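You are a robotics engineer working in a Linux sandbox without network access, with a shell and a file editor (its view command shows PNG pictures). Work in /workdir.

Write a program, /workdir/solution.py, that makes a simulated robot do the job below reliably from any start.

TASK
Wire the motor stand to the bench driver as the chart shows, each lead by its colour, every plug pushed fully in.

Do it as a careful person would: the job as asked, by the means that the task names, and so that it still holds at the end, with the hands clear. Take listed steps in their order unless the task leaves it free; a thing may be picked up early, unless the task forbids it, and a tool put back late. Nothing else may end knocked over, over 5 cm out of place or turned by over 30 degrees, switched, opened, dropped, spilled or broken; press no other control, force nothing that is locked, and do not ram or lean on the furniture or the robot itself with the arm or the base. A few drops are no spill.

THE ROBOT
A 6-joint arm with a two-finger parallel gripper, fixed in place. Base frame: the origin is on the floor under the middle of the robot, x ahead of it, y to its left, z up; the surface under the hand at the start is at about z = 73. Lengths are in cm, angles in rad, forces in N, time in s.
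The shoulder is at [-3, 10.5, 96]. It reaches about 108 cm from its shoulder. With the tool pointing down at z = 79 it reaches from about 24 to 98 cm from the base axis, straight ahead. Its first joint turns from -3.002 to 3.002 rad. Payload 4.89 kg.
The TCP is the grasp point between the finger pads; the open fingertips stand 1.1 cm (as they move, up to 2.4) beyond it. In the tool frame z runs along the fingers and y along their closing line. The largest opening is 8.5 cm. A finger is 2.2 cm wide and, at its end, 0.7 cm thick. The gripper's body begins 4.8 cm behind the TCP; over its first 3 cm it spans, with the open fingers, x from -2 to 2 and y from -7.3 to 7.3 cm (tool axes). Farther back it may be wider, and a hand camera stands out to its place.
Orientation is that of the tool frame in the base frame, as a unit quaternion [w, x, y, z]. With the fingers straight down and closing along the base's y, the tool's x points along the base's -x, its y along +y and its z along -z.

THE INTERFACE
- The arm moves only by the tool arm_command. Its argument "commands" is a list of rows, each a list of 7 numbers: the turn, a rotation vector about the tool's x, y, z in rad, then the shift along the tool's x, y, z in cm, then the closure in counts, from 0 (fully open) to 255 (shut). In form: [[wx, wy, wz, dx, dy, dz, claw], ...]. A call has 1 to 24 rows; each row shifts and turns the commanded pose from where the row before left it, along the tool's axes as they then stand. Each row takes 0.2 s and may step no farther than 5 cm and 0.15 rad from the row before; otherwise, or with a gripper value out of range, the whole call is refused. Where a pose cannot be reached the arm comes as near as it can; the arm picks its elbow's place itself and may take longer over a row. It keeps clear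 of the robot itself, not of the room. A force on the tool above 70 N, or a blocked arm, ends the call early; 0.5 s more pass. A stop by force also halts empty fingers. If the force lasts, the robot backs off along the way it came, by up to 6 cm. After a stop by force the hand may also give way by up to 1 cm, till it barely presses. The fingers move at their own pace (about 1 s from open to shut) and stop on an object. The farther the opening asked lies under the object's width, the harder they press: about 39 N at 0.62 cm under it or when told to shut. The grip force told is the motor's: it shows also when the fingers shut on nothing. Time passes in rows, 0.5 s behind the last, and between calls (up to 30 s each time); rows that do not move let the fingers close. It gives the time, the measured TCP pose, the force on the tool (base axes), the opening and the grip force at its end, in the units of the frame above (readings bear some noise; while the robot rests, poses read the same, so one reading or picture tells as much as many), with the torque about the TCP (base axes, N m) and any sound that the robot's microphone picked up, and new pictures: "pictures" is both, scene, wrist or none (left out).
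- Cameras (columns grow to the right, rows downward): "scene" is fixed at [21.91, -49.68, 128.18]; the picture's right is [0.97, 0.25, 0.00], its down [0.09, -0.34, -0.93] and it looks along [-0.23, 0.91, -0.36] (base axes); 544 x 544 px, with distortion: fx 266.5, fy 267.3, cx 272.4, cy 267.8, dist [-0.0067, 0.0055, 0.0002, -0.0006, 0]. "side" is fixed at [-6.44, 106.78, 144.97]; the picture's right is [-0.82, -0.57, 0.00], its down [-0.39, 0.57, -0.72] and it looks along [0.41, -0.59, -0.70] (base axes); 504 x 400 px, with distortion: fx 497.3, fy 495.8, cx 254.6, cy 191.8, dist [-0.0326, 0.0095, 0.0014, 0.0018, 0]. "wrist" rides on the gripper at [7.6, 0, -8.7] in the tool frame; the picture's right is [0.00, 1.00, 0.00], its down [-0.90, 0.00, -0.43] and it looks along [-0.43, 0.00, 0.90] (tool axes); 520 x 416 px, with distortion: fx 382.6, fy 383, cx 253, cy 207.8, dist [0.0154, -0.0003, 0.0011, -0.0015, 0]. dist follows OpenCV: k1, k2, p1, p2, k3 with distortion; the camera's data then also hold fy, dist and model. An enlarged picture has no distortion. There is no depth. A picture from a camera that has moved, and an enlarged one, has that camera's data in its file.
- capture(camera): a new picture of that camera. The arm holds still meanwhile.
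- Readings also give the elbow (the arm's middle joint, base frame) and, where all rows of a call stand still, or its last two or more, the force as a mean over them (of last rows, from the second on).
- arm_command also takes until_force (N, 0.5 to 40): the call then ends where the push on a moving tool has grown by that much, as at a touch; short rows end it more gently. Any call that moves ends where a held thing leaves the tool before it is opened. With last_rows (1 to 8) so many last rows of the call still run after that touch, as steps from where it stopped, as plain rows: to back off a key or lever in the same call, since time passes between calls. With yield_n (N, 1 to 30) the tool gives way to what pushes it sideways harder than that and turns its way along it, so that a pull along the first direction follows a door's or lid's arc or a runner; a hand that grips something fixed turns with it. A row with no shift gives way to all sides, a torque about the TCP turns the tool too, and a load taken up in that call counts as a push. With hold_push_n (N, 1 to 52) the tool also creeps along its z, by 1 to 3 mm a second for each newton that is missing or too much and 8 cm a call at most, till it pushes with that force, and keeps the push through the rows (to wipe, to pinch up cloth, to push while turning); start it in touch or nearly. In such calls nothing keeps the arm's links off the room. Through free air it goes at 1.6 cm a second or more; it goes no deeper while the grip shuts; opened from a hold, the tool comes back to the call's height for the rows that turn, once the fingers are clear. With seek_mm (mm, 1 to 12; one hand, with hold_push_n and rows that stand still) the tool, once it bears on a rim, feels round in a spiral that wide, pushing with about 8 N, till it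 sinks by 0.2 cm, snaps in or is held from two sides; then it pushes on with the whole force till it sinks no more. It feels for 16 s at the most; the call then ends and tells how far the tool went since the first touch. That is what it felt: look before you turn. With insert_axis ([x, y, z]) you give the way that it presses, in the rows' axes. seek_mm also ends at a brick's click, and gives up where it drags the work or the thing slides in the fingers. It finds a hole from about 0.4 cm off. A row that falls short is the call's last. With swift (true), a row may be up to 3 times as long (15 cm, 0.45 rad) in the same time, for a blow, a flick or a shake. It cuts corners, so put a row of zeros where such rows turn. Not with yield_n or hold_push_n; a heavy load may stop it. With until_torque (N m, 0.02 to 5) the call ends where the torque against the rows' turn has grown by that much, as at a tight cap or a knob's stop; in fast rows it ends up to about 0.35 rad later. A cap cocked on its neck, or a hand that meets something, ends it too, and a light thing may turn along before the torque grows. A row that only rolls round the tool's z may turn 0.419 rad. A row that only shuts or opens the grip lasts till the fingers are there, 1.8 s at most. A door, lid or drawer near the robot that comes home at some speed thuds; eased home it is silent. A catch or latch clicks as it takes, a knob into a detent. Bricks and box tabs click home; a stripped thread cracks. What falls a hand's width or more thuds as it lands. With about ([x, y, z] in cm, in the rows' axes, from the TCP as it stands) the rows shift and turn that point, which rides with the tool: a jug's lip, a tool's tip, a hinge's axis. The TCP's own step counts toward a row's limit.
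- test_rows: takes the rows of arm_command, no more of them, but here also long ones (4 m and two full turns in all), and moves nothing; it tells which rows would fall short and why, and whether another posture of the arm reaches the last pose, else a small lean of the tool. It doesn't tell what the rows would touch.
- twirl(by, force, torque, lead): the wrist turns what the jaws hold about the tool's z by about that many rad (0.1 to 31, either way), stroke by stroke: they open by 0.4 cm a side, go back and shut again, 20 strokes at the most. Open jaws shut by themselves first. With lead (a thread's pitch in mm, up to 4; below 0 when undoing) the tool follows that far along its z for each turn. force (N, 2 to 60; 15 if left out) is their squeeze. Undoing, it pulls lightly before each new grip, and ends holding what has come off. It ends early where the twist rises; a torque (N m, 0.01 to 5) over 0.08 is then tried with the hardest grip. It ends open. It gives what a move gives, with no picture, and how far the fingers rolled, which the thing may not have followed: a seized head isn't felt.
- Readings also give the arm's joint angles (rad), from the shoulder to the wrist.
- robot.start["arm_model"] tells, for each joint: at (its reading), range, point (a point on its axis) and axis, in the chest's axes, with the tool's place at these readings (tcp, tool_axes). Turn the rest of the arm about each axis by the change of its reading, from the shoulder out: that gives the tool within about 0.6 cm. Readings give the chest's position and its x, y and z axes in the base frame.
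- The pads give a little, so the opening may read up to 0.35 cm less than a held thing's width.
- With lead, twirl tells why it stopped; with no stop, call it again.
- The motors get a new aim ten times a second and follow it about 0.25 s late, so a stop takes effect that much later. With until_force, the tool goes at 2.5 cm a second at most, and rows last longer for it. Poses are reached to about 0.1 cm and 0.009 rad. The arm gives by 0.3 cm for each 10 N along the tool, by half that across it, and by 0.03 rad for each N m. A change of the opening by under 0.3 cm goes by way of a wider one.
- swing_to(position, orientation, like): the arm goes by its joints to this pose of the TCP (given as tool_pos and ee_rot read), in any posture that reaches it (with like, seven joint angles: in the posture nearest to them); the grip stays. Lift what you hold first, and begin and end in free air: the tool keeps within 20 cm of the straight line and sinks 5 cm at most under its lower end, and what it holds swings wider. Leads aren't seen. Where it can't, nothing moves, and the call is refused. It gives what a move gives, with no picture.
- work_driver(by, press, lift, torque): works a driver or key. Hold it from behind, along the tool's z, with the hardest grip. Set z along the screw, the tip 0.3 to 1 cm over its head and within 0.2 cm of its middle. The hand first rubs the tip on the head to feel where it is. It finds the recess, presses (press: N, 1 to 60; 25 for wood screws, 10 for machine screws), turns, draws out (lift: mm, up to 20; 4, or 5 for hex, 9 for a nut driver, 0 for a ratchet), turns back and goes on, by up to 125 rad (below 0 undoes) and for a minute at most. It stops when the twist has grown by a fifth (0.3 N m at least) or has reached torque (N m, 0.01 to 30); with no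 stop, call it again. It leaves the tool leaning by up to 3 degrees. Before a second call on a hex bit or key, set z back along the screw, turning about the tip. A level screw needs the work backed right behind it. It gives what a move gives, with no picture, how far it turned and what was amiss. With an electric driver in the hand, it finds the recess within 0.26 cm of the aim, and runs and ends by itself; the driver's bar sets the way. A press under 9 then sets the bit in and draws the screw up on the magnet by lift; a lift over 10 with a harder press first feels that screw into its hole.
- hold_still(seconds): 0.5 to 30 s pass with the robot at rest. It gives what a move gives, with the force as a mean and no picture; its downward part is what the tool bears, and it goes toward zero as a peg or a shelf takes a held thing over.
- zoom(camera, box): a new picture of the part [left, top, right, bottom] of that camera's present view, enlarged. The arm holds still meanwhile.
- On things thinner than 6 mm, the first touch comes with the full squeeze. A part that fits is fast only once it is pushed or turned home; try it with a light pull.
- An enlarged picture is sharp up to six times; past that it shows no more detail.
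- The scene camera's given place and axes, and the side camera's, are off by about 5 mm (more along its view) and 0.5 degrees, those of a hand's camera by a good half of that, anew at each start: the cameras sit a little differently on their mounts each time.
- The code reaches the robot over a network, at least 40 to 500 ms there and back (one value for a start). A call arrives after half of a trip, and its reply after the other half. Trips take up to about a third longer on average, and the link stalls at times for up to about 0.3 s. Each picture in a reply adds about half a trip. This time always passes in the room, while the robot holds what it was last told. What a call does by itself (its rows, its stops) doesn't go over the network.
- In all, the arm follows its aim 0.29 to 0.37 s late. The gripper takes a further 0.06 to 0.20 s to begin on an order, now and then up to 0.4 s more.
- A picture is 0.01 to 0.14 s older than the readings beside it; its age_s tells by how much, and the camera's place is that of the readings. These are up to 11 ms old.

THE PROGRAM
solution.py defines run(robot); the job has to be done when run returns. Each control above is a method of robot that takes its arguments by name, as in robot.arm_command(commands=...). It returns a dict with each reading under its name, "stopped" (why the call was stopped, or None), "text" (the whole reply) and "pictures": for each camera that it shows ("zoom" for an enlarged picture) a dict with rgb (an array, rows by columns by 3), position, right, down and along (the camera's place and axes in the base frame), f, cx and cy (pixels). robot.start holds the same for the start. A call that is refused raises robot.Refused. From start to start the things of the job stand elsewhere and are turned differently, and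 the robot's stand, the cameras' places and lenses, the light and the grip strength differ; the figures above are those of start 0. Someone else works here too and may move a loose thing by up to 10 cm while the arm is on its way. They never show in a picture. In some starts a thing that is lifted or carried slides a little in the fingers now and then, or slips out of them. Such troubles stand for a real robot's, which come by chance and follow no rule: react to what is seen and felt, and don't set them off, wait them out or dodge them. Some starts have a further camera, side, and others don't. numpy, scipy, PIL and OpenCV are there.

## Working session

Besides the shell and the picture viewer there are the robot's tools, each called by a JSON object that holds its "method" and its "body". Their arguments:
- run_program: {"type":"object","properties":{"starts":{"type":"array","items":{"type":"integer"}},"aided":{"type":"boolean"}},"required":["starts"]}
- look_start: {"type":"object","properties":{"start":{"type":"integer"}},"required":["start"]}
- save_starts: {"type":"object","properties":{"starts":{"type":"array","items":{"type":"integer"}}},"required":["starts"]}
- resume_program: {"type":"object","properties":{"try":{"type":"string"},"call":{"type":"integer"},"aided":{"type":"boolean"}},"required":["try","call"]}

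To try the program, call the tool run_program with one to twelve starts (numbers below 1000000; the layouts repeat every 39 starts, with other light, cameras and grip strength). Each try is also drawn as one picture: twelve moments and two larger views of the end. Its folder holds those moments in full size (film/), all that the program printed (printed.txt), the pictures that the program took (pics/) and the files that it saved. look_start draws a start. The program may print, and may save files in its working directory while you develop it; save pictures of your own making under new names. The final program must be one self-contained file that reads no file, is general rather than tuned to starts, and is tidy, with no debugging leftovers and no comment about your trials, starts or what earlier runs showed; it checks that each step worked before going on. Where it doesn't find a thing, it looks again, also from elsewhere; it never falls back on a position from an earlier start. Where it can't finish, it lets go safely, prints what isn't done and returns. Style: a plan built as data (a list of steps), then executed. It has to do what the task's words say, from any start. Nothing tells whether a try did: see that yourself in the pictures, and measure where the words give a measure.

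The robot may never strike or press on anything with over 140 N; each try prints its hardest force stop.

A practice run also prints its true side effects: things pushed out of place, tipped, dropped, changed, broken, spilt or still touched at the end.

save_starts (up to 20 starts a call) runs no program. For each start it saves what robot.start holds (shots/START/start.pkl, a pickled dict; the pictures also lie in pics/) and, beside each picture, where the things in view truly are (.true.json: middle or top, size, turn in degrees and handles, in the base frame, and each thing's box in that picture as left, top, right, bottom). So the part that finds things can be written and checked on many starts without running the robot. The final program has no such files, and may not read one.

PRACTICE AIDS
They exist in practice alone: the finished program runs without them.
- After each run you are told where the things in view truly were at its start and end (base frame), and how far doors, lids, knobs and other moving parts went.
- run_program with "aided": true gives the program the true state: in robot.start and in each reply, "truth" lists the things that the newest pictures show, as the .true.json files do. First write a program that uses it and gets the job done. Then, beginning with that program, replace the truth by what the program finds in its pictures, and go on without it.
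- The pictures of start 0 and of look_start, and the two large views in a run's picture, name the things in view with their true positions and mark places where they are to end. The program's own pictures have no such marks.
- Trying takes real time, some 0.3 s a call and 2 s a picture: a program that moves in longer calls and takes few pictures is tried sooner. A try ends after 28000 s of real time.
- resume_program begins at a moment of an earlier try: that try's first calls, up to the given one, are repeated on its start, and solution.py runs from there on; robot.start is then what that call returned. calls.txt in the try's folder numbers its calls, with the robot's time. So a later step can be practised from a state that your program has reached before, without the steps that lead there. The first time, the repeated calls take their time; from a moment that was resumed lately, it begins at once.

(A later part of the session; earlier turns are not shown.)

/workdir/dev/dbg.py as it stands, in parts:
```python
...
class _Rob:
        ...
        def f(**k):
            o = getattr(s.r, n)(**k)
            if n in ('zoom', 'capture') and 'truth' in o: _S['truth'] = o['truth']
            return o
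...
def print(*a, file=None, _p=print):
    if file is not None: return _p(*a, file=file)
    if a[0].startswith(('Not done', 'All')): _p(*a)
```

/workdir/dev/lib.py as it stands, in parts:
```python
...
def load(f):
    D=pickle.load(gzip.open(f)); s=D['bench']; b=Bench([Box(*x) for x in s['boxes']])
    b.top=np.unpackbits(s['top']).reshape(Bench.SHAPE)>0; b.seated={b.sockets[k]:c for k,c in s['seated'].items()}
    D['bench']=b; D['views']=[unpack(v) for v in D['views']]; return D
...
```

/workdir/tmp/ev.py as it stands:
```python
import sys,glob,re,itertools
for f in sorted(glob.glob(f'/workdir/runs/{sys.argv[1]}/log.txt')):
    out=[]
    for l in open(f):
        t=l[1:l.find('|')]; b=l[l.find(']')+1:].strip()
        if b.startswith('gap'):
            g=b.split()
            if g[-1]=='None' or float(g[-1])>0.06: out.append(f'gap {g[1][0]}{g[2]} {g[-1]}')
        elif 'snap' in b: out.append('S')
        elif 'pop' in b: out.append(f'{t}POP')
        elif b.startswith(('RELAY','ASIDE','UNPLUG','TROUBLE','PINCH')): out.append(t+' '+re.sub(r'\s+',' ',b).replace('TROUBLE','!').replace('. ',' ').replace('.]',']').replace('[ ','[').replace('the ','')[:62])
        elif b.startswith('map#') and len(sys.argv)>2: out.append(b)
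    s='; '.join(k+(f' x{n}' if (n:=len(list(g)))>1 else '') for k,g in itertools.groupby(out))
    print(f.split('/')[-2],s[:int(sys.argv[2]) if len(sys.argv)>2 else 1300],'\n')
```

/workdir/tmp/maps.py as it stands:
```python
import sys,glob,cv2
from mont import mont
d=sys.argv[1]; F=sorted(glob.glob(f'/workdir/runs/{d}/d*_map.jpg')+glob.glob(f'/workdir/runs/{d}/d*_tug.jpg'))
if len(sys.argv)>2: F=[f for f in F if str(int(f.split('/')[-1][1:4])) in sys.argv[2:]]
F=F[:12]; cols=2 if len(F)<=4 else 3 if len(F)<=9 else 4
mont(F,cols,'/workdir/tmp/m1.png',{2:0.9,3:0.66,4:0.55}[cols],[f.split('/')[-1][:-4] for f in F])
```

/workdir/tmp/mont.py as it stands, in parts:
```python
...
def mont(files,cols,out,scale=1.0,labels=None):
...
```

View /workdir/start0/pics/000_side.png

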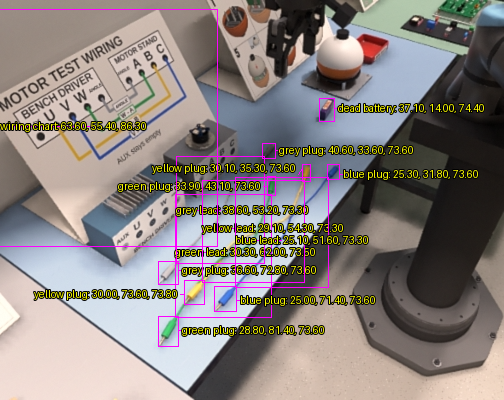

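```bash
cd /workdir/tmp; python3 ev.py '016_*' 1500
```

```text
016_start1 map#1 grey[-8,-21] grey[-8,20] gree[-3,-18]G gree[-1,23] yell[-9,-28] yell[-16,12] blue[-17,-27] blue[-22,14]; 53 RELAY green from [-2 21] landing [-15 -19] rest [-12 17] 1.9s; map#3 grey[-8,-21] grey[-8,20] gree[-14,-19]X gree[-12,20] yell[-16,12] yell[-9,-28] blue[-17,-27] blue[-22,14]; S; map#7 grey[-8,-26]X gree[-13,-20]X gree[-12,21] yell[-9,-28]o2.1 yell[-16,12] blue[-17,-27] blue[-22,14]; 199 RELAY grey from [0 2] landing [-14 15] rest [-7 -20] 2.0s; 199 UNPLUG driver ANGLE; 199 ! plug sits badly in fingers; map#8 grey[-7,-26]X gree[-13,-20]X gree[-12,21] yell[-9,-28]o2.1 yell[-16,12] blue[-17,-27] blue[-22,14]; 218 RELAY grey from [0 2] landing [-14 15] rest [-7 -20] 1.5s; 218 UNPLUG driver ANGLE; 218 ! plug sits badly in fingers; map#9 grey[-8,-26]X gree[-13,-20]X gree[-12,21] yell[-9,-28]o2.1 yell[-16,12] blue[-17,-27] blue[-22,14]; 239 RELAY grey from [0 2] landing [-14 15] rest [-7 -20] 0.7s; 239 UNPLUG driver ANGLE; 239 ! plug sits badly in fingers; map#10 grey[-8,-26]X gree[-13,-20]X gree[-12,21] yell[-9,-28]o2.1 yell[-16,12] blue[-17,-27] blue[-22,14]; 258 RELAY grey from [0 2] landing [-14 15] rest [-7 -20] 0.7s; 258 UNPLUG driver ANGLE; 258 ! plug sits badly in fingers; map#11 grey[-8,-26]X gree[-13,-20]X gree[-12,21] yell[-9,-28]o2.1 yell[-16,12] blue[-17,-27] blue[-22,14]; 278 RELAY grey from [0 2] landing [-14 15] rest [-7 -20] 0.7s; 278 UNPLUG driver ANGLE; 278 ! plug sits badly in fingers; map#12 grey[-8,-26]X gree[-13,-20]X gree[-12,21] yell[-9,-28]o2.1 

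016_start2 map#1 grey[-10,-30] grey[-3,11]G gree[-5,18] gree[-4,-23] yell[-16,24] yell[-17,-18] blue[-22,14] blue[-19,-27]; 53 RELAY grey from [-9 -28] landing [-9 18] rest [-10 -18] 1.0s; map#3 grey[-10,-20] grey[-9,20] gree[-4,-23] gree[-5,18]o2.1 yell[-17,-18] yell[-16,23] blue[-19,-27] blue[-22,14]; S; map#7 grey[-8,24] gree[-4,-23] gree[-5,18]G yell[-17,-18] yell[-16,23] blue[-19,-27] blue[-22,14]; S; map#11 gree[-4,-23] gree[-5,18] yell[-17,-18] yell[-16,23] blue[-19,-27] blue[-22,14]; S; map#15 gree[-3,-25] yell[-17,-18] yell[-16,23] blue[-19,-27] blue[-22,14]; S; map#19 yell[-17,-18] yell[-16,23] blue[-19,-27] blue[-22,14]; S; map#23 yell[-16,18] blue[-19,-27] blue[-22,14]; S; map#27 blue[-19,-27] blue[-22,14]; S; map#31 blue[-20,-22]; S 

016_start22 map#1 grey[-8,17] grey[-12,-24] gree[-5,-26]o2.6 gree[-4,15]G yell[-2,-34] yell[-8,6]o2.9 blue[-21,-28] blue[-22,13]; 54 RELAY green from [-4 -24] landing [-15 18] rest [-15 -18] 1.9s; map#3 grey[-8,17] grey[-11,-24] gree[-15,-20] gree[-14,20] yell[-13,10] yell[-12,-12]o2.4 blue[-21,-28] blue[-22,13]; S; map#7 grey[-7,24] gree[-14,20] gree[-15,-20]o2.6 yell[-13,12]o2.4 yell[-13,-12] blue[-21,-28] blue[-22,13]; S; map#11 gree[-14,20] gree[-15,-21]o2.4 yell[-13,12] yell[-13,-12] blue[-21,-28] blue[-22,13]; 292 ASIDE green [-15 -19]; map#13 gree[-7,-23]X gree[-15,17] yell[-13,9]o2.6 yell[-11,-16]X blue[-21,-28] blue[-22,13]; 344 RELAY green from [-15 15] landing [-17 -21] rest [-18 15] 2.2s; map#15 gree[-18,17] gree[-16,-22] yell[-13,9] yell[-11,-16]o2.1 blue[-22,13] blue[-21,-28]; S; map#19 gree[-18,20] yell[-13,9] yell[-11,-16]o2.1 blue[-21,-28] blue[-22,13]; S; map#23 yell[-13,9] yell[-11,-16]o2.1 blue[-21,-28] blue[-22,13]; S; map#27 yell[-12,-15] blue[-21,-28] blue[-22,13]; S; map#31 blue[-21,-28] blue[-22,13]; S;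 map#35 blue[-21,-21]; S 

016_start30 map#1 grey[-16,25] grey[-14,-16]o2.4 gree[-7,17] gree[-19,-20]G yell[-9,-29] blue[-17,-23]o2.1 blue[-22,18]; 87 RELAY yellow from [-9 -27] landing [-13 11] rest [-6 -24] 0.8s; map#3 grey[-15,24] grey[-17,-15]o2.4 gree[-6,16] gree[-21,-18] yell[-6,-27] yell[-13,11]X blue[-17,-23] blue[-22,18]; 178 ASIDE grey [-18 -13]; map#5 grey[-15,23] grey[-14,-15]o2.4 gree[-6,16] gree[-21,-18] yell[-6,-27] yell[-13,11]X blue[-15,-24] blue[-22,17]; 226 ASIDE grey [-15 -14]; map#7 grey[-15,23] grey[-10,-14]o2.6 gree[-6,16] gree[-21,-18] yell[-6,-27] yell[-13,11]X blue[-11,-22] blue[-22,17]; 270 ASIDE grey [-12 -13]; map#9 grey[-16,23] grey[-15,-17]o2.4 gree[-6,16] gree[-21,-18] yell[-6,-27] yell[-13,11]X blue[-13,-24] blue[-22,16]; 319 ASIDE grey [-15 -16]; map#11 grey[-16,22] grey[-11,-17]o2.4 gree[-6,16] gree[-21,-18] yell[-6,-27] yell[-13,11]X blue[-10,-24] blue[-22,16]; 369 ASIDE grey [-12 -15]; map#13 grey[-16,22] grey[-16,-19]o2.1 gree[-6,16] gree[-21,-18] yell[-6,-27] yell[-13,11]X blue[-17,-26] blue[-22,15]; 420 ASIDE grey [-17 -17]; map#15 grey[-17,19] grey[-2,-13]o2.1 gree[-6,16] gree[-21,-18] yell[-14,11]X yell[-9,-25] blue[-12,-25] blue[-21,15]; 469 ASIDE grey [-4 -13]; map#17 grey[-7,-20] grey[-17,18] gree[-6,16] gree[-21,-18] yell[-9,-25] yell[-14,11]X blue[-12,-25] blue[-21,15]; S; map#21 grey[-17,20] gree[-6,16] gree[-21,-18] yell[-9,-25] yell[-14,11]X blue[-12,-25] blue[-21,15]; S; map#25 gree[-6,16] gree[-22,-19] yell[-9,-25] yell[-14,11]X blue[-12,-25] blue[-21,14]; S; map 

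016_start33 map#1 grey[-1,-32] grey[-1,9]G gree[-4,23] gree[-5,-18]G yell[-13,9] yell[-15,-32] blue[-16,-26]o2.9 blue[-17,15]; 56 RELAY grey from [-1 -30] landing [-9 18] rest [-9 -18] 1.1s; map#3 grey[-9,-20] grey[-9,21] gree[-4,23] gree[-5,-18]G yell[-13,9] yell[-15,-32] blue[-17,15] blue[-16,-26]o2.9; 155 RELAY green from [-4 21] landing [-19 -13] rest [-13 22] 2.4s; map#5 grey[-9,-20] grey[-9,21] gree[-13,24] gree[-19,-16]o2.1 yell[-15,-32] yell[-13,9] blue[-16,-26]o2.9 blue[-17,15]; S; map#9 grey[-9,23] gree[-13,24] gree[-19,-16]o2.1 yell[-15,-32] yell[-13,9] blue[-16,-26]o2.9 blue[-17,15]; S; map#13 gree[-13,24] gree[-19,-16] yell[-15,-32] yell[-17,9]o2.1 blue[-17,15]o2.4 blue[-16,-26]o2.9; S; map#17 gree[-14,23] yell[-17,9]o2.4 yell[-15,-32] blue[-16,-26]o2.9 blue[-17,15]o2.1; S; map#21 yell[-17,9]o2.4 yell[-15,-32] blue[-16,-26]o2.9 blue[-17,15]; 536 ASIDE yellow [-17 7]; map#23 yell[-12,9]o2.4 yell[-15,-31] blue[-16,-25]o2.6 blue[-12,16]; S; map#27 yell[-15,-20] blue[-16,-14]o2.9 blue[-1,20]G; S; map#31 blue[-16,-14] blue[-1,20]G; 725 RELAY blue from [-16 -12] landing [-14 18] rest [-14 -18] 2.2s; map#33 blue[-14,-20] blue[-14,17]; S; map#37 blue[-15,-21]; S 

016_start36 map#1 grey[4,-29] grey[-8,9]o3.1 gree[2,-22]G gree[-5,16] yell[-6,-33] yell[-3,8]G blue[-22,20] blue[-19,-21]; 55 RELAY green from [-5 14] landing [-13 -20] rest [-18 16] 1.3s; map#3 grey[0,-26] grey[-10,8]o2.1 gree[-19,18] gree[-14,-18]X yell[-6,-33] yell[-3,8]G blue[-22,20] blue[-19,-21]; 148 RELAY yellow from [-6 -31] landing [-18 5] rest [-15 -31] 2.6s; map#5 grey[0,-26] grey[-13,13] gree[-19,18] gree[-14,-18] yell[-14,-33] yell[-17,5] blue[-19,-21]o2.6 blue[-22,20]; S; map#9 grey[-11,13] gree[-19,18] gree[-14,-18] yell[-14,-33] yell[-17,5] blue[-19,-21]o2.6 blue[-22,20]; S; map#13 gree[-14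,-19] gree[-18,17] yell[-14,-33] yell[-17,5] blue[-19,-21]o2.6 blue[-22,20]; S; map#17 gree[-15,-25] yell[-14,-33] yell[-17,5] blue[-19,-21]o2.6 blue[-22,20]; S; map#21 yell[-14,-33] yell[-17,5] blue[-19,-21]o2.6 blue[-22,20]; S; map#25 yell[-17,-18] blue[-22,20] blue[-19,-21]o3.1; S; map#29 blue[-22,20] blue[-19,-21]; S; map#33 blue[-19,-20]; S 

016_start5 map#1 grey[-6,24] grey[-5,-17] gree[-2,-24] gree[-3,17]G yell[-15,-28] yell[-12,13] blue[-20,17] blue[-22,-25]; 55 RELAY green from [-2 -22] landing [-10 17] rest [-10 -19] 0.9s; map#3 grey[-6,24] grey[-5,-17] gree[-10,19] gree[-10,-21] yell[-12,13]o2.6 yell[-15,-28] blue[-20,17] blue[-22,-24]; S; map#7 grey[-5,26] gree[-10,19] gree[-10,-21] yell[-12,13]o2.6 yell[-15,-28] blue[-20,17] blue[-22,-25]; S; map#11 gree[-10,-21] gree[-10,19] yell[-15,-28] yell[-12,13]o2.6 blue[-20,17] blue[-22,-24]; S; map#15 gree[-10,-23] yell[-15,-28] yell[-12,13] blue[-22,-24] blue[-20,17]; S; map#19 yell[-15,-28] yell[-12,13] blue[-20,17] blue[-22,-24]; S; map#23 yell[-15,-20] blue[-22,-25] blue[-20,17]; S; map#27 blue[-20,17] blue[-22,-24]; S; map#31 blue[-20,14]; S 

016_start6 map#1 grey[-21,23] grey[-4,-13]o2.1 gree[-4,-23] gree[-8,18] yell[-9,-28] yell[-16,12]o2.6 blue[-17,23] blue[-18,-18]; 61 ASIDE grey [-6 -11]; map#3 grey[-21,23] grey[-8,-15] gree[-4,-23] gree[-8,18] yell[-9,-28] yell[-16,12]o2.6 blue[-17,24] blue[-18,-18]; S; map#7 grey[-8,-15] gree[-4,-23] gree[-8,18] yell[-9,-28] yell[-16,12]o2.6 blue[-17,24] blue[-18,-18]; S; map#11 gree[-4,-23] gree[-8,18] yell[-9,-28] yell[-16,12]o2.4 blue[-17,24] blue[-18,-18]; S; map#15 gree[-7,19] yell[-9,-28] yell[-16,12]o2.4 blue[-17,24] blue[-18,-18]; S; map#19 yell[-9,-28] yell[-16,12]o2.6 blue[-17,24] blue[-18,-18]; 440 ASIDE yellow [-16 10]; map#21 yell[-9,-29] yell[-12,12]o2.6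 blue[-18,-17] blue[-16,23]; 501 ASIDE yellow [-12 10]; map#23 yell[-9,-29] yell[-18,12]o2.4 blue[-18,23] blue[-18,-18]; 561 ASIDE yellow [-17 10]; map#25 yell[-9,-29] yell[-13,12]o2.4 blue[-18,-17] blue[-17,23]; S; map#29 yell[-11,-21] blue[-18,-9]o2.0; S; map#33 blue[-18,-9]o2.1 blue[1,25]G; 781 RELAY blue from [-18 -8] landing [-18 11] rest [-18 -25] 2.1s; map#35 blue[-18,9] blue[-18,-26]; 873 ASIDE blue [-17 8]; map#37 blue[-16,12] blue[-18,-25]; 926 ASIDE blue [-15 10]; map#39 blue[-13,13] blue[-18,-25]; 977 ASIDE blue [-13 11]; map#41 blue[-17,12] blue[-18,-25]; 1029 ASIDE blue [-15 10]; map#43 blue[-14,13] blue[-18,-25]; 1080 ASIDE blue [-13 11]; map#45 blue[-17,12] blue[-18,-25]; 1131 RELAY blue from [-18 -23] landing [-18 8] rest [-11 -27] 0.8s; map#47 blue[-16,6]X blue[-11,-29]; 1224 RELAY blue from [-11 -27] la 

016_start7 map#1 grey[-4,-18]G grey[-9,22] gree[-5,13] gree[-7,-28]o2.6 yell[-8,-35] yell[-9,6]o2.4 blue[-17,7] blue[-14,-34]; 51 RELAY grey from [-9 20] landing [-18 -18] rest [-12 17] 2.9s; map#3 grey[-11,19] grey[-17,-17]o2.4 gree[-6,9]o2.1 gree[-8,-25]o2.4 yell[-8,-35] yell[-9,6]o2.4 blue[-17,7] blue[-14,-34]; gap sANGLE 0.29; 180 ! plug sits badly in fingers; map#7 grey[-12,20] gree[-4,7] gree[-1,-14]G yell[-8,-35] yell[-9,6]X blue[-14,-34] blue[-17,7]o2.0; S; map#11 gree[-4,8] gree[-1,-14]G yell[-8,-35] yell[-9,6]o3.8 blue[-17,7] blue[-14,-34]; 275 RELAY green from [-6 6] landing [-18 -18] rest [-12 17] 1.9s; 303 ! lead caught; map#13 gree[-4,8] yell[-8,-35] yell[-9,6]o2.9 blue[-14,-34] blue[-17,7]; 384 RELAY green from [-6 6] landing [-19 -17] rest [-9 18] 1.0s; 413 ! lead caught; map#15 gree[-10,-2] gree[-4,6] yell[-9,6] yell[-8,-35] blue[-14,-34] blue[-17,7]o2.1; 460 RELAY green from [-9 -4] landing [-12 -14] rest [-13 22] 1.1s; map#17 gree[-14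,24] gree[-15,-13] yell[-8,-35] yell[-9,6] blue[-17,7]o2.1 blue[-14,-34]; S; map#21 gree[-17,17] yell[-9,6] yell[-8,-35] blue[-17,7] blue[-14,-34]; S; map#25 yell[-8,-35] yell[-9,6]X blue[-17,7] blue[-14,-34]; 673 RELAY yellow from [-8 -33] landing [-12 10] rest [-5 -25] 1.5s; map#27 yell[-9,11] yell[-5,-27] blue[-17,7] blue[-14,-34]; 766 ASIDE yellow [-8 10]; map#29 yell[-13,10] yell[-5,-27] blue[-14,-34] blue[-17,7]; 816 ASIDE yellow [-12 8]; map#31 yell[-10,13] yell[-5,-25] blue[-17,7] blue[-14,-34]; 861 ASIDE yellow [-9 11]; map#33 ye 
```

```bash
cd /workdir/tmp; cat mont.py; python3 - <<'E'
from mont import mont
import glob
F=[f'/workdir/runs/016_start{k}/d001_map.jpg' for k in (1,6,7,30,22,36)]
mont(F,2,'/workdir/tmp/m1.png',0.9,[f.split('/')[-2] for f in F])
E
```

```text
import sys,cv2,numpy as np
def mont(files,cols,out,scale=1.0,labels=None):
    ims=[cv2.imread(f) if isinstance(f,str) else f for f in files]
    h=max(i.shape[0] for i in ims);w=max(i.shape[1] for i in ims)
    rows=(len(ims)+cols-1)//cols
    M=np.zeros((rows*h,cols*w,3),np.uint8)
    for k,i in enumerate(ims):
        y,x=(k//cols)*h,(k%cols)*w
        M[y:y+i.shape[0],x:x+i.shape[1]]=i
        if labels: cv2.putText(M,str(labels[k]),(x+4,y+18),0,0.6,(0,0,255),2)
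    if scale!=1: M=cv2.resize(M,None,fx=scale,fy=scale,interpolation=cv2.INTER_AREA if scale<1 else cv2.INTER_CUBIC)
    cv2.imwrite(out,M)
if __name__=='__main__':
    mont(sys.argv[4:],int(sys.argv[2]),sys.argv[1],float(sys.argv[3]),[f.split('/')[-1][:-4] for f in sys.argv[4:]])
```

View /workdir/tmp/m1.png

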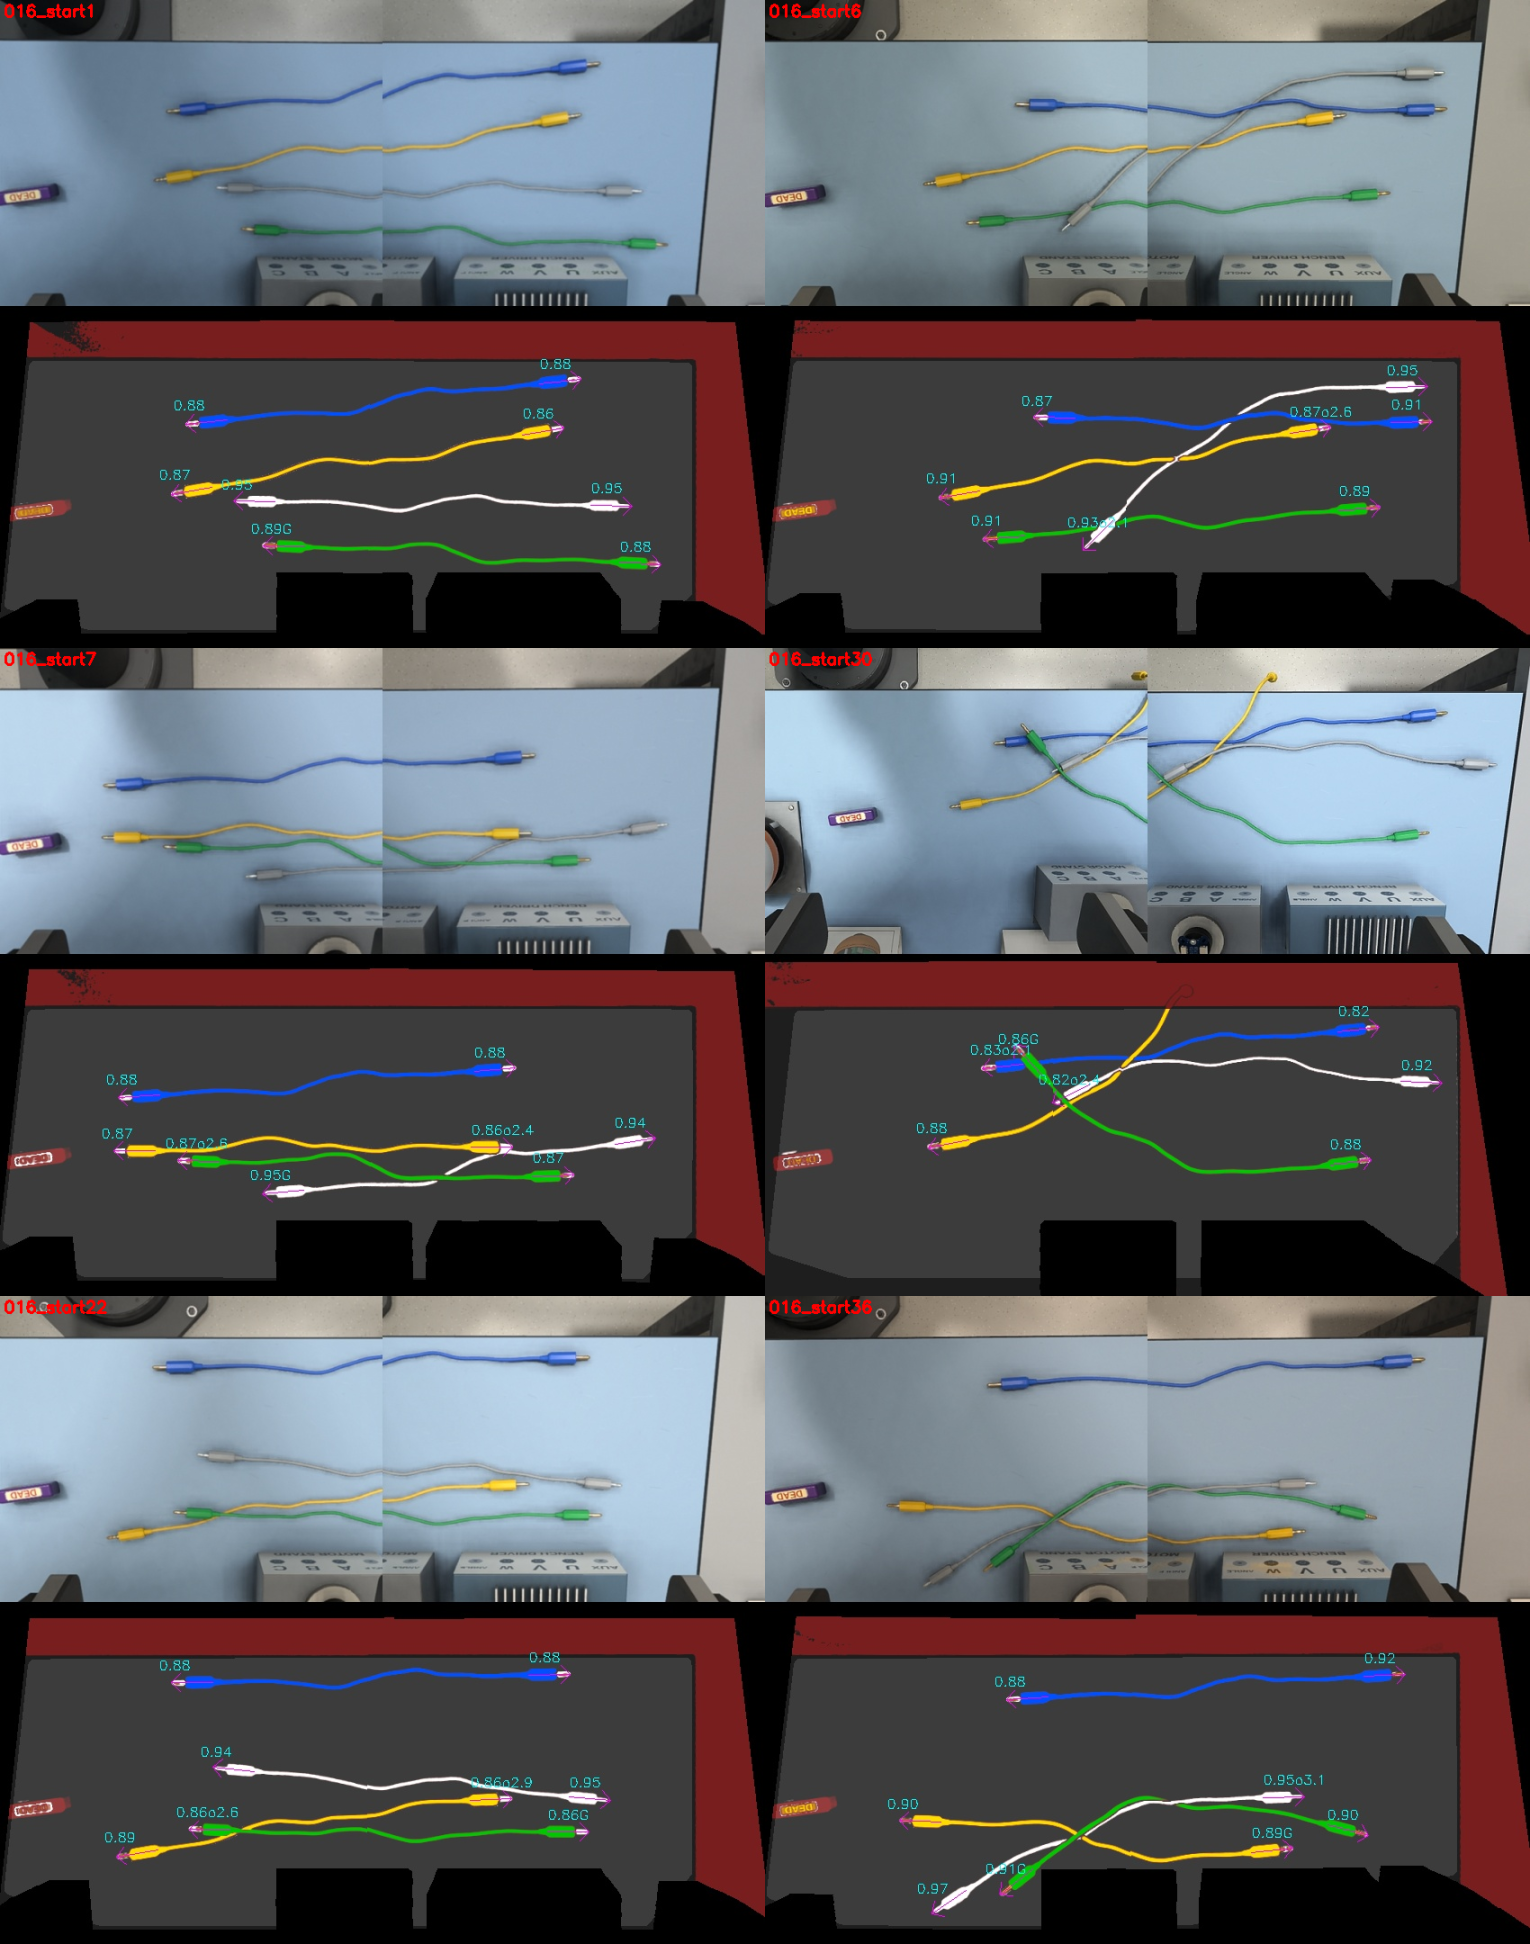

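```bash
cd /workdir; awk -F'[[|]' '$2>770 && $2<1000' runs/016_start6/log.txt | cut -c1-220; cd tmp; python3 maps.py 016_start6 25 29 33 35 37 39
```

```text
[781|962]   fit#34 blue moved [-0.01  0.01 -0.04] z 0.66 yaw -1.77 pitch -0.06 score 0.70 truth-est [-0.03 -0.04 -0.07] tilt 87
[781|964] RELAY blue from [-18.  -8.] landing [-18.  11.] rest [-18. -25.] 2.1s
[793|968]    stop [31.94 60.57 75.42] F [ 0.3 -0.1  0.1] w 2.13 stopped in row 12: the force on the tool changed by as much as was asked; the commanded pose now lies on the r []
[795|970]   seize [ 0.02 -0.09  0.1 ] z 75.44 lean 0.00 roll 0.00 yaw -1.77 open 2.10 width 1.21
[843|1032]    stop [31.61 43.34 75.45] F [-0.4 -0.6  0.5] w 1.21 stopped in row 12: the force on the tool changed by as much as was asked; the commanded pose now lies on the r []
[859|1045] map#35 blue[-18,9] blue[-18,-26]
[873|1055]   fit#36 blue moved [-0.   -0.03 -0.16] z 0.54 yaw 2.42 pitch -0.19 score 0.71 truth-est [-0.06  0.01  0.06] tilt 78
[873|1055] ASIDE blue [-17.   8.]
[883|1059]    stop [32.89 76.33 75.41] F [0.5 0.4 0.2] w 2.11 stopped in row 11: the force on the tool changed by as much as was asked; the commanded pose now lies on the r []
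[885|1060]   seize [ 0.1  -0.09  0.09] z 75.43 lean 0.00 roll 0.00 yaw 2.42 open 2.10 width 1.21
[895|1070]    stop [35.15 78.39 75.43] F [ 0.01 -2.42  3.43] w 1.21 stopped in row 13: the force on the tool changed by as much as was asked; the commanded pose now lies on the r []
[900|1073]   put at [-14.  10.]
[912|1081] map#37 blue[-16,12] blue[-18,-25]
[926|1089]   fit#38 blue moved [-0.08  0.01 -0.08] z 0.62 yaw 2.12 pitch -0.20 score 0.66 truth-est [-0.03 -0.1   0.07] tilt 78
[926|1089] ASIDE blue [-15.  10.]
[937|1093]   seize [0.07 0.04 0.04] z 75.44 lean 0.00 roll 0.00 yaw 2.12 open 2.10 width 1.29
[947|1102]    stop [37.15 79.38 75.43] F [ 0.54 -0.72  1.11] w 1.29 stopped in row 13: the force on the tool changed by as much as was asked; the commanded pose now lies on the r []
[951|1105]   put at [-12.  11.]
[964|1114] map#39 blue[-13,13] blue[-18,-25]
[977|1122]   fit#40 blue moved [-0.05 -0.01 -0.08] z 0.62 yaw 1.87 pitch -0.19 score 0.69 truth-est [-0.02 -0.08 -0.02] tilt 78
[977|1122] ASIDE blue [-13.  11.]
[989|1127]   seize [-0.1  -0.05  0.04] z 75.42 lean 0.00 roll 0.00 yaw 1.87 open 2.10 width 1.19
[999|1135]    stop [33.99 78.43 75.43] F [ 0.26 -0.26  1.31] w 1.19 stopped in row 13: the force on the tool changed by as much as was asked; the commanded pose now lies on the r []
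```

View /workdir/tmp/m1.png

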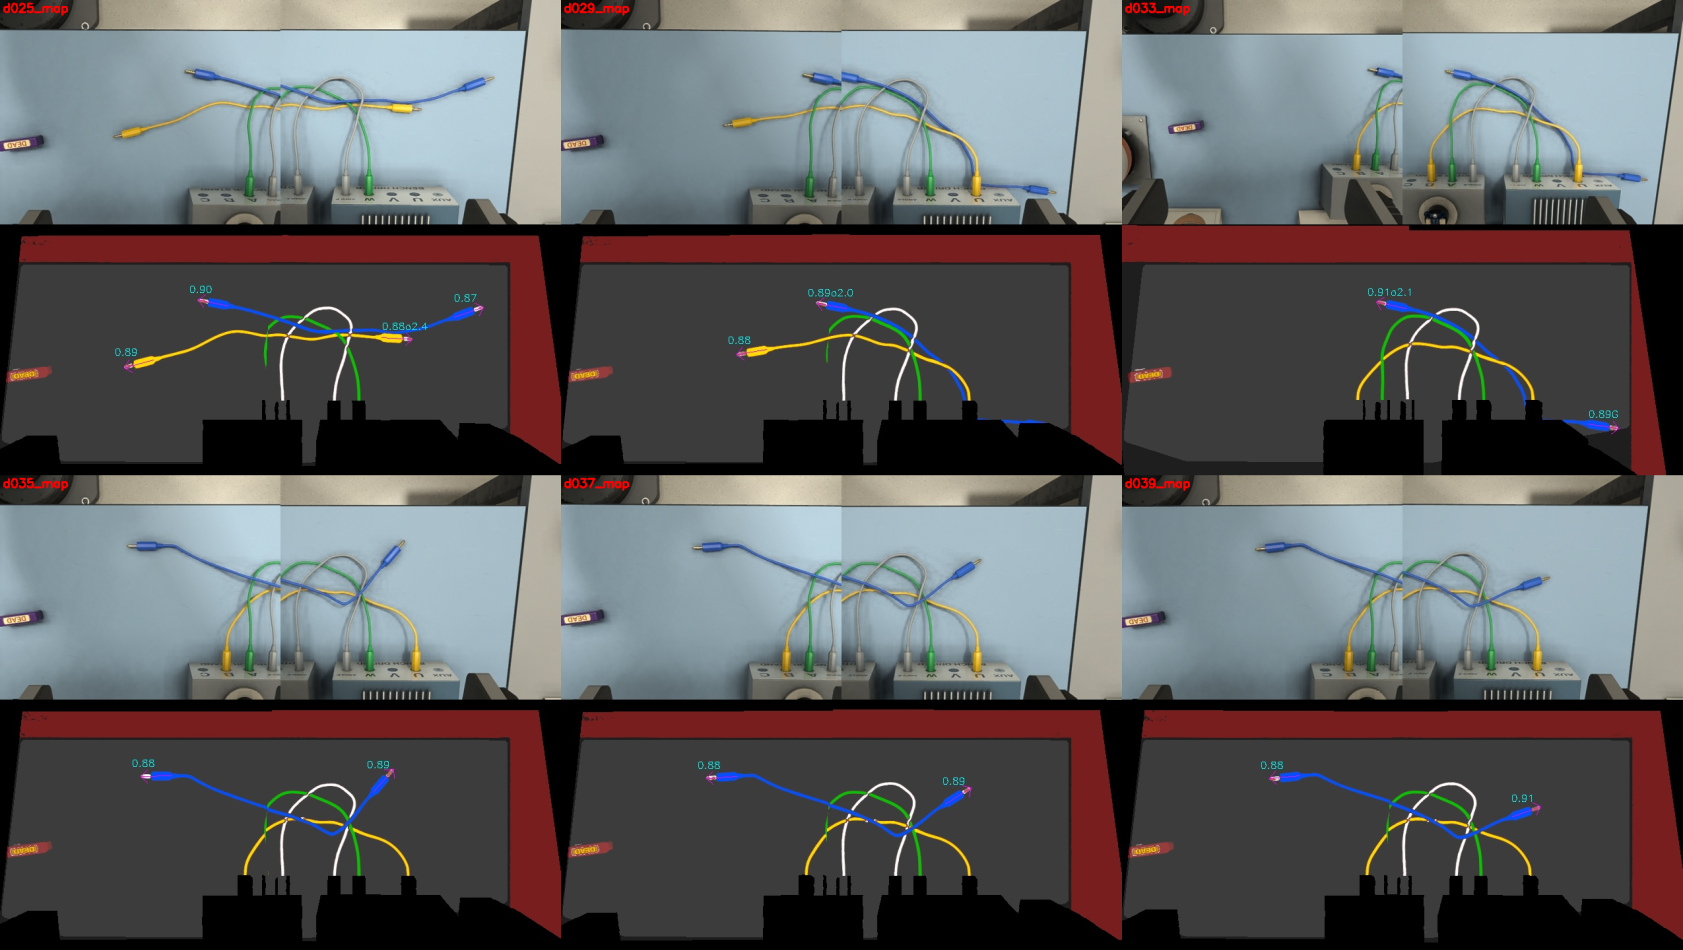

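```bash
cd /workdir; python3 - <<'E'
import glob,re,numpy as np
R=[]
for f in glob.glob('runs/01[46]_*/log.txt'):
    for l in open(f):
        m=re.search(r'seize \[(.*?)\] z (\S+) lean (\S+) roll (\S+) yaw (\S+) open (\S+) width (\S+)',l)
        if m: R.append([float(x) for x in m.group(1).split()]+[float(m.group(k)) for k in range(2,8)])
R=np.array(R); np.set_printoptions(precision=2,suppress=True,linewidth=200)
print(len(R))
for name,sel in (('flat',(R[:,4]==0)&(R[:,5]==0)&(R[:,7]<2.11)),('tilted',((R[:,4]!=0)|(R[:,5]!=0))&(R[:,7]<2.11))):
    print(name,sel.sum(),'dz',np.percentile(R[sel,2],[0,5,25,50,75,95,99,100]),'xy',np.percentile(np.abs(R[sel,:2]).max(1),[50,90,100]),'w',np.percentile(R[sel,8],[0,5,50,95,100]))
print(R[(R[:,2]>0.17)|((R[:,4]!=0)|(R[:,5]!=0))][:40])
E
python3 -c "
import pickle; s=pickle.load(open('shots/0/start.pkl','rb')); print(s['arm_model']['range'])"
```

```text
116
flat 96 dz [-0.1  -0.01  0.04  0.07  0.09  0.12  0.14  0.37] xy [0.07 0.14 0.26] w [1.16 1.18 1.2  1.26 1.29]
tilted 8 dz [-0.04 -0.03  0.01  0.04  0.08  0.1   0.1   0.1 ] xy [0.07 0.1  0.1 ] w [1.19 1.19 1.21 1.25 1.25]
[[ 0.08 -0.06 -0.04 75.56  0.   -0.14  1.58  2.1   1.24]
 [ 0.1  -0.03  0.1  75.56  0.12  0.   -0.78  2.1   1.19]
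 [ 0.1  -0.08  0.09 75.54  0.12  0.    1.68  2.1   1.2 ]
 [ 0.07  0.03  0.08 75.53  0.12  0.    1.2   2.1   1.19]
 [ 0.01  0.02  0.06 75.62  0.24  0.   -0.19  2.1   1.2 ]
 [ 0.05  0.06 -0.01 75.62  0.   -0.14 -2.49  2.1   1.23]
 [-0.04 -0.06  0.01 75.76  0.2   0.14 -1.53  2.1   1.24]
 [-0.01  0.08  0.37 75.68  0.    0.   -1.12  2.1   1.2 ]
 [ 0.02 -0.02  0.02 75.77  0.2  -0.14  1.32  2.1   1.25]]
[[-2.96706, 2.96706], [-1.65806, 1.95477], [0.0, 0.0], [0.03491, 2.86234], [-1.15192, 4.76475], [-2.96706, 2.96706], [-3.05433, 3.05433]]
```

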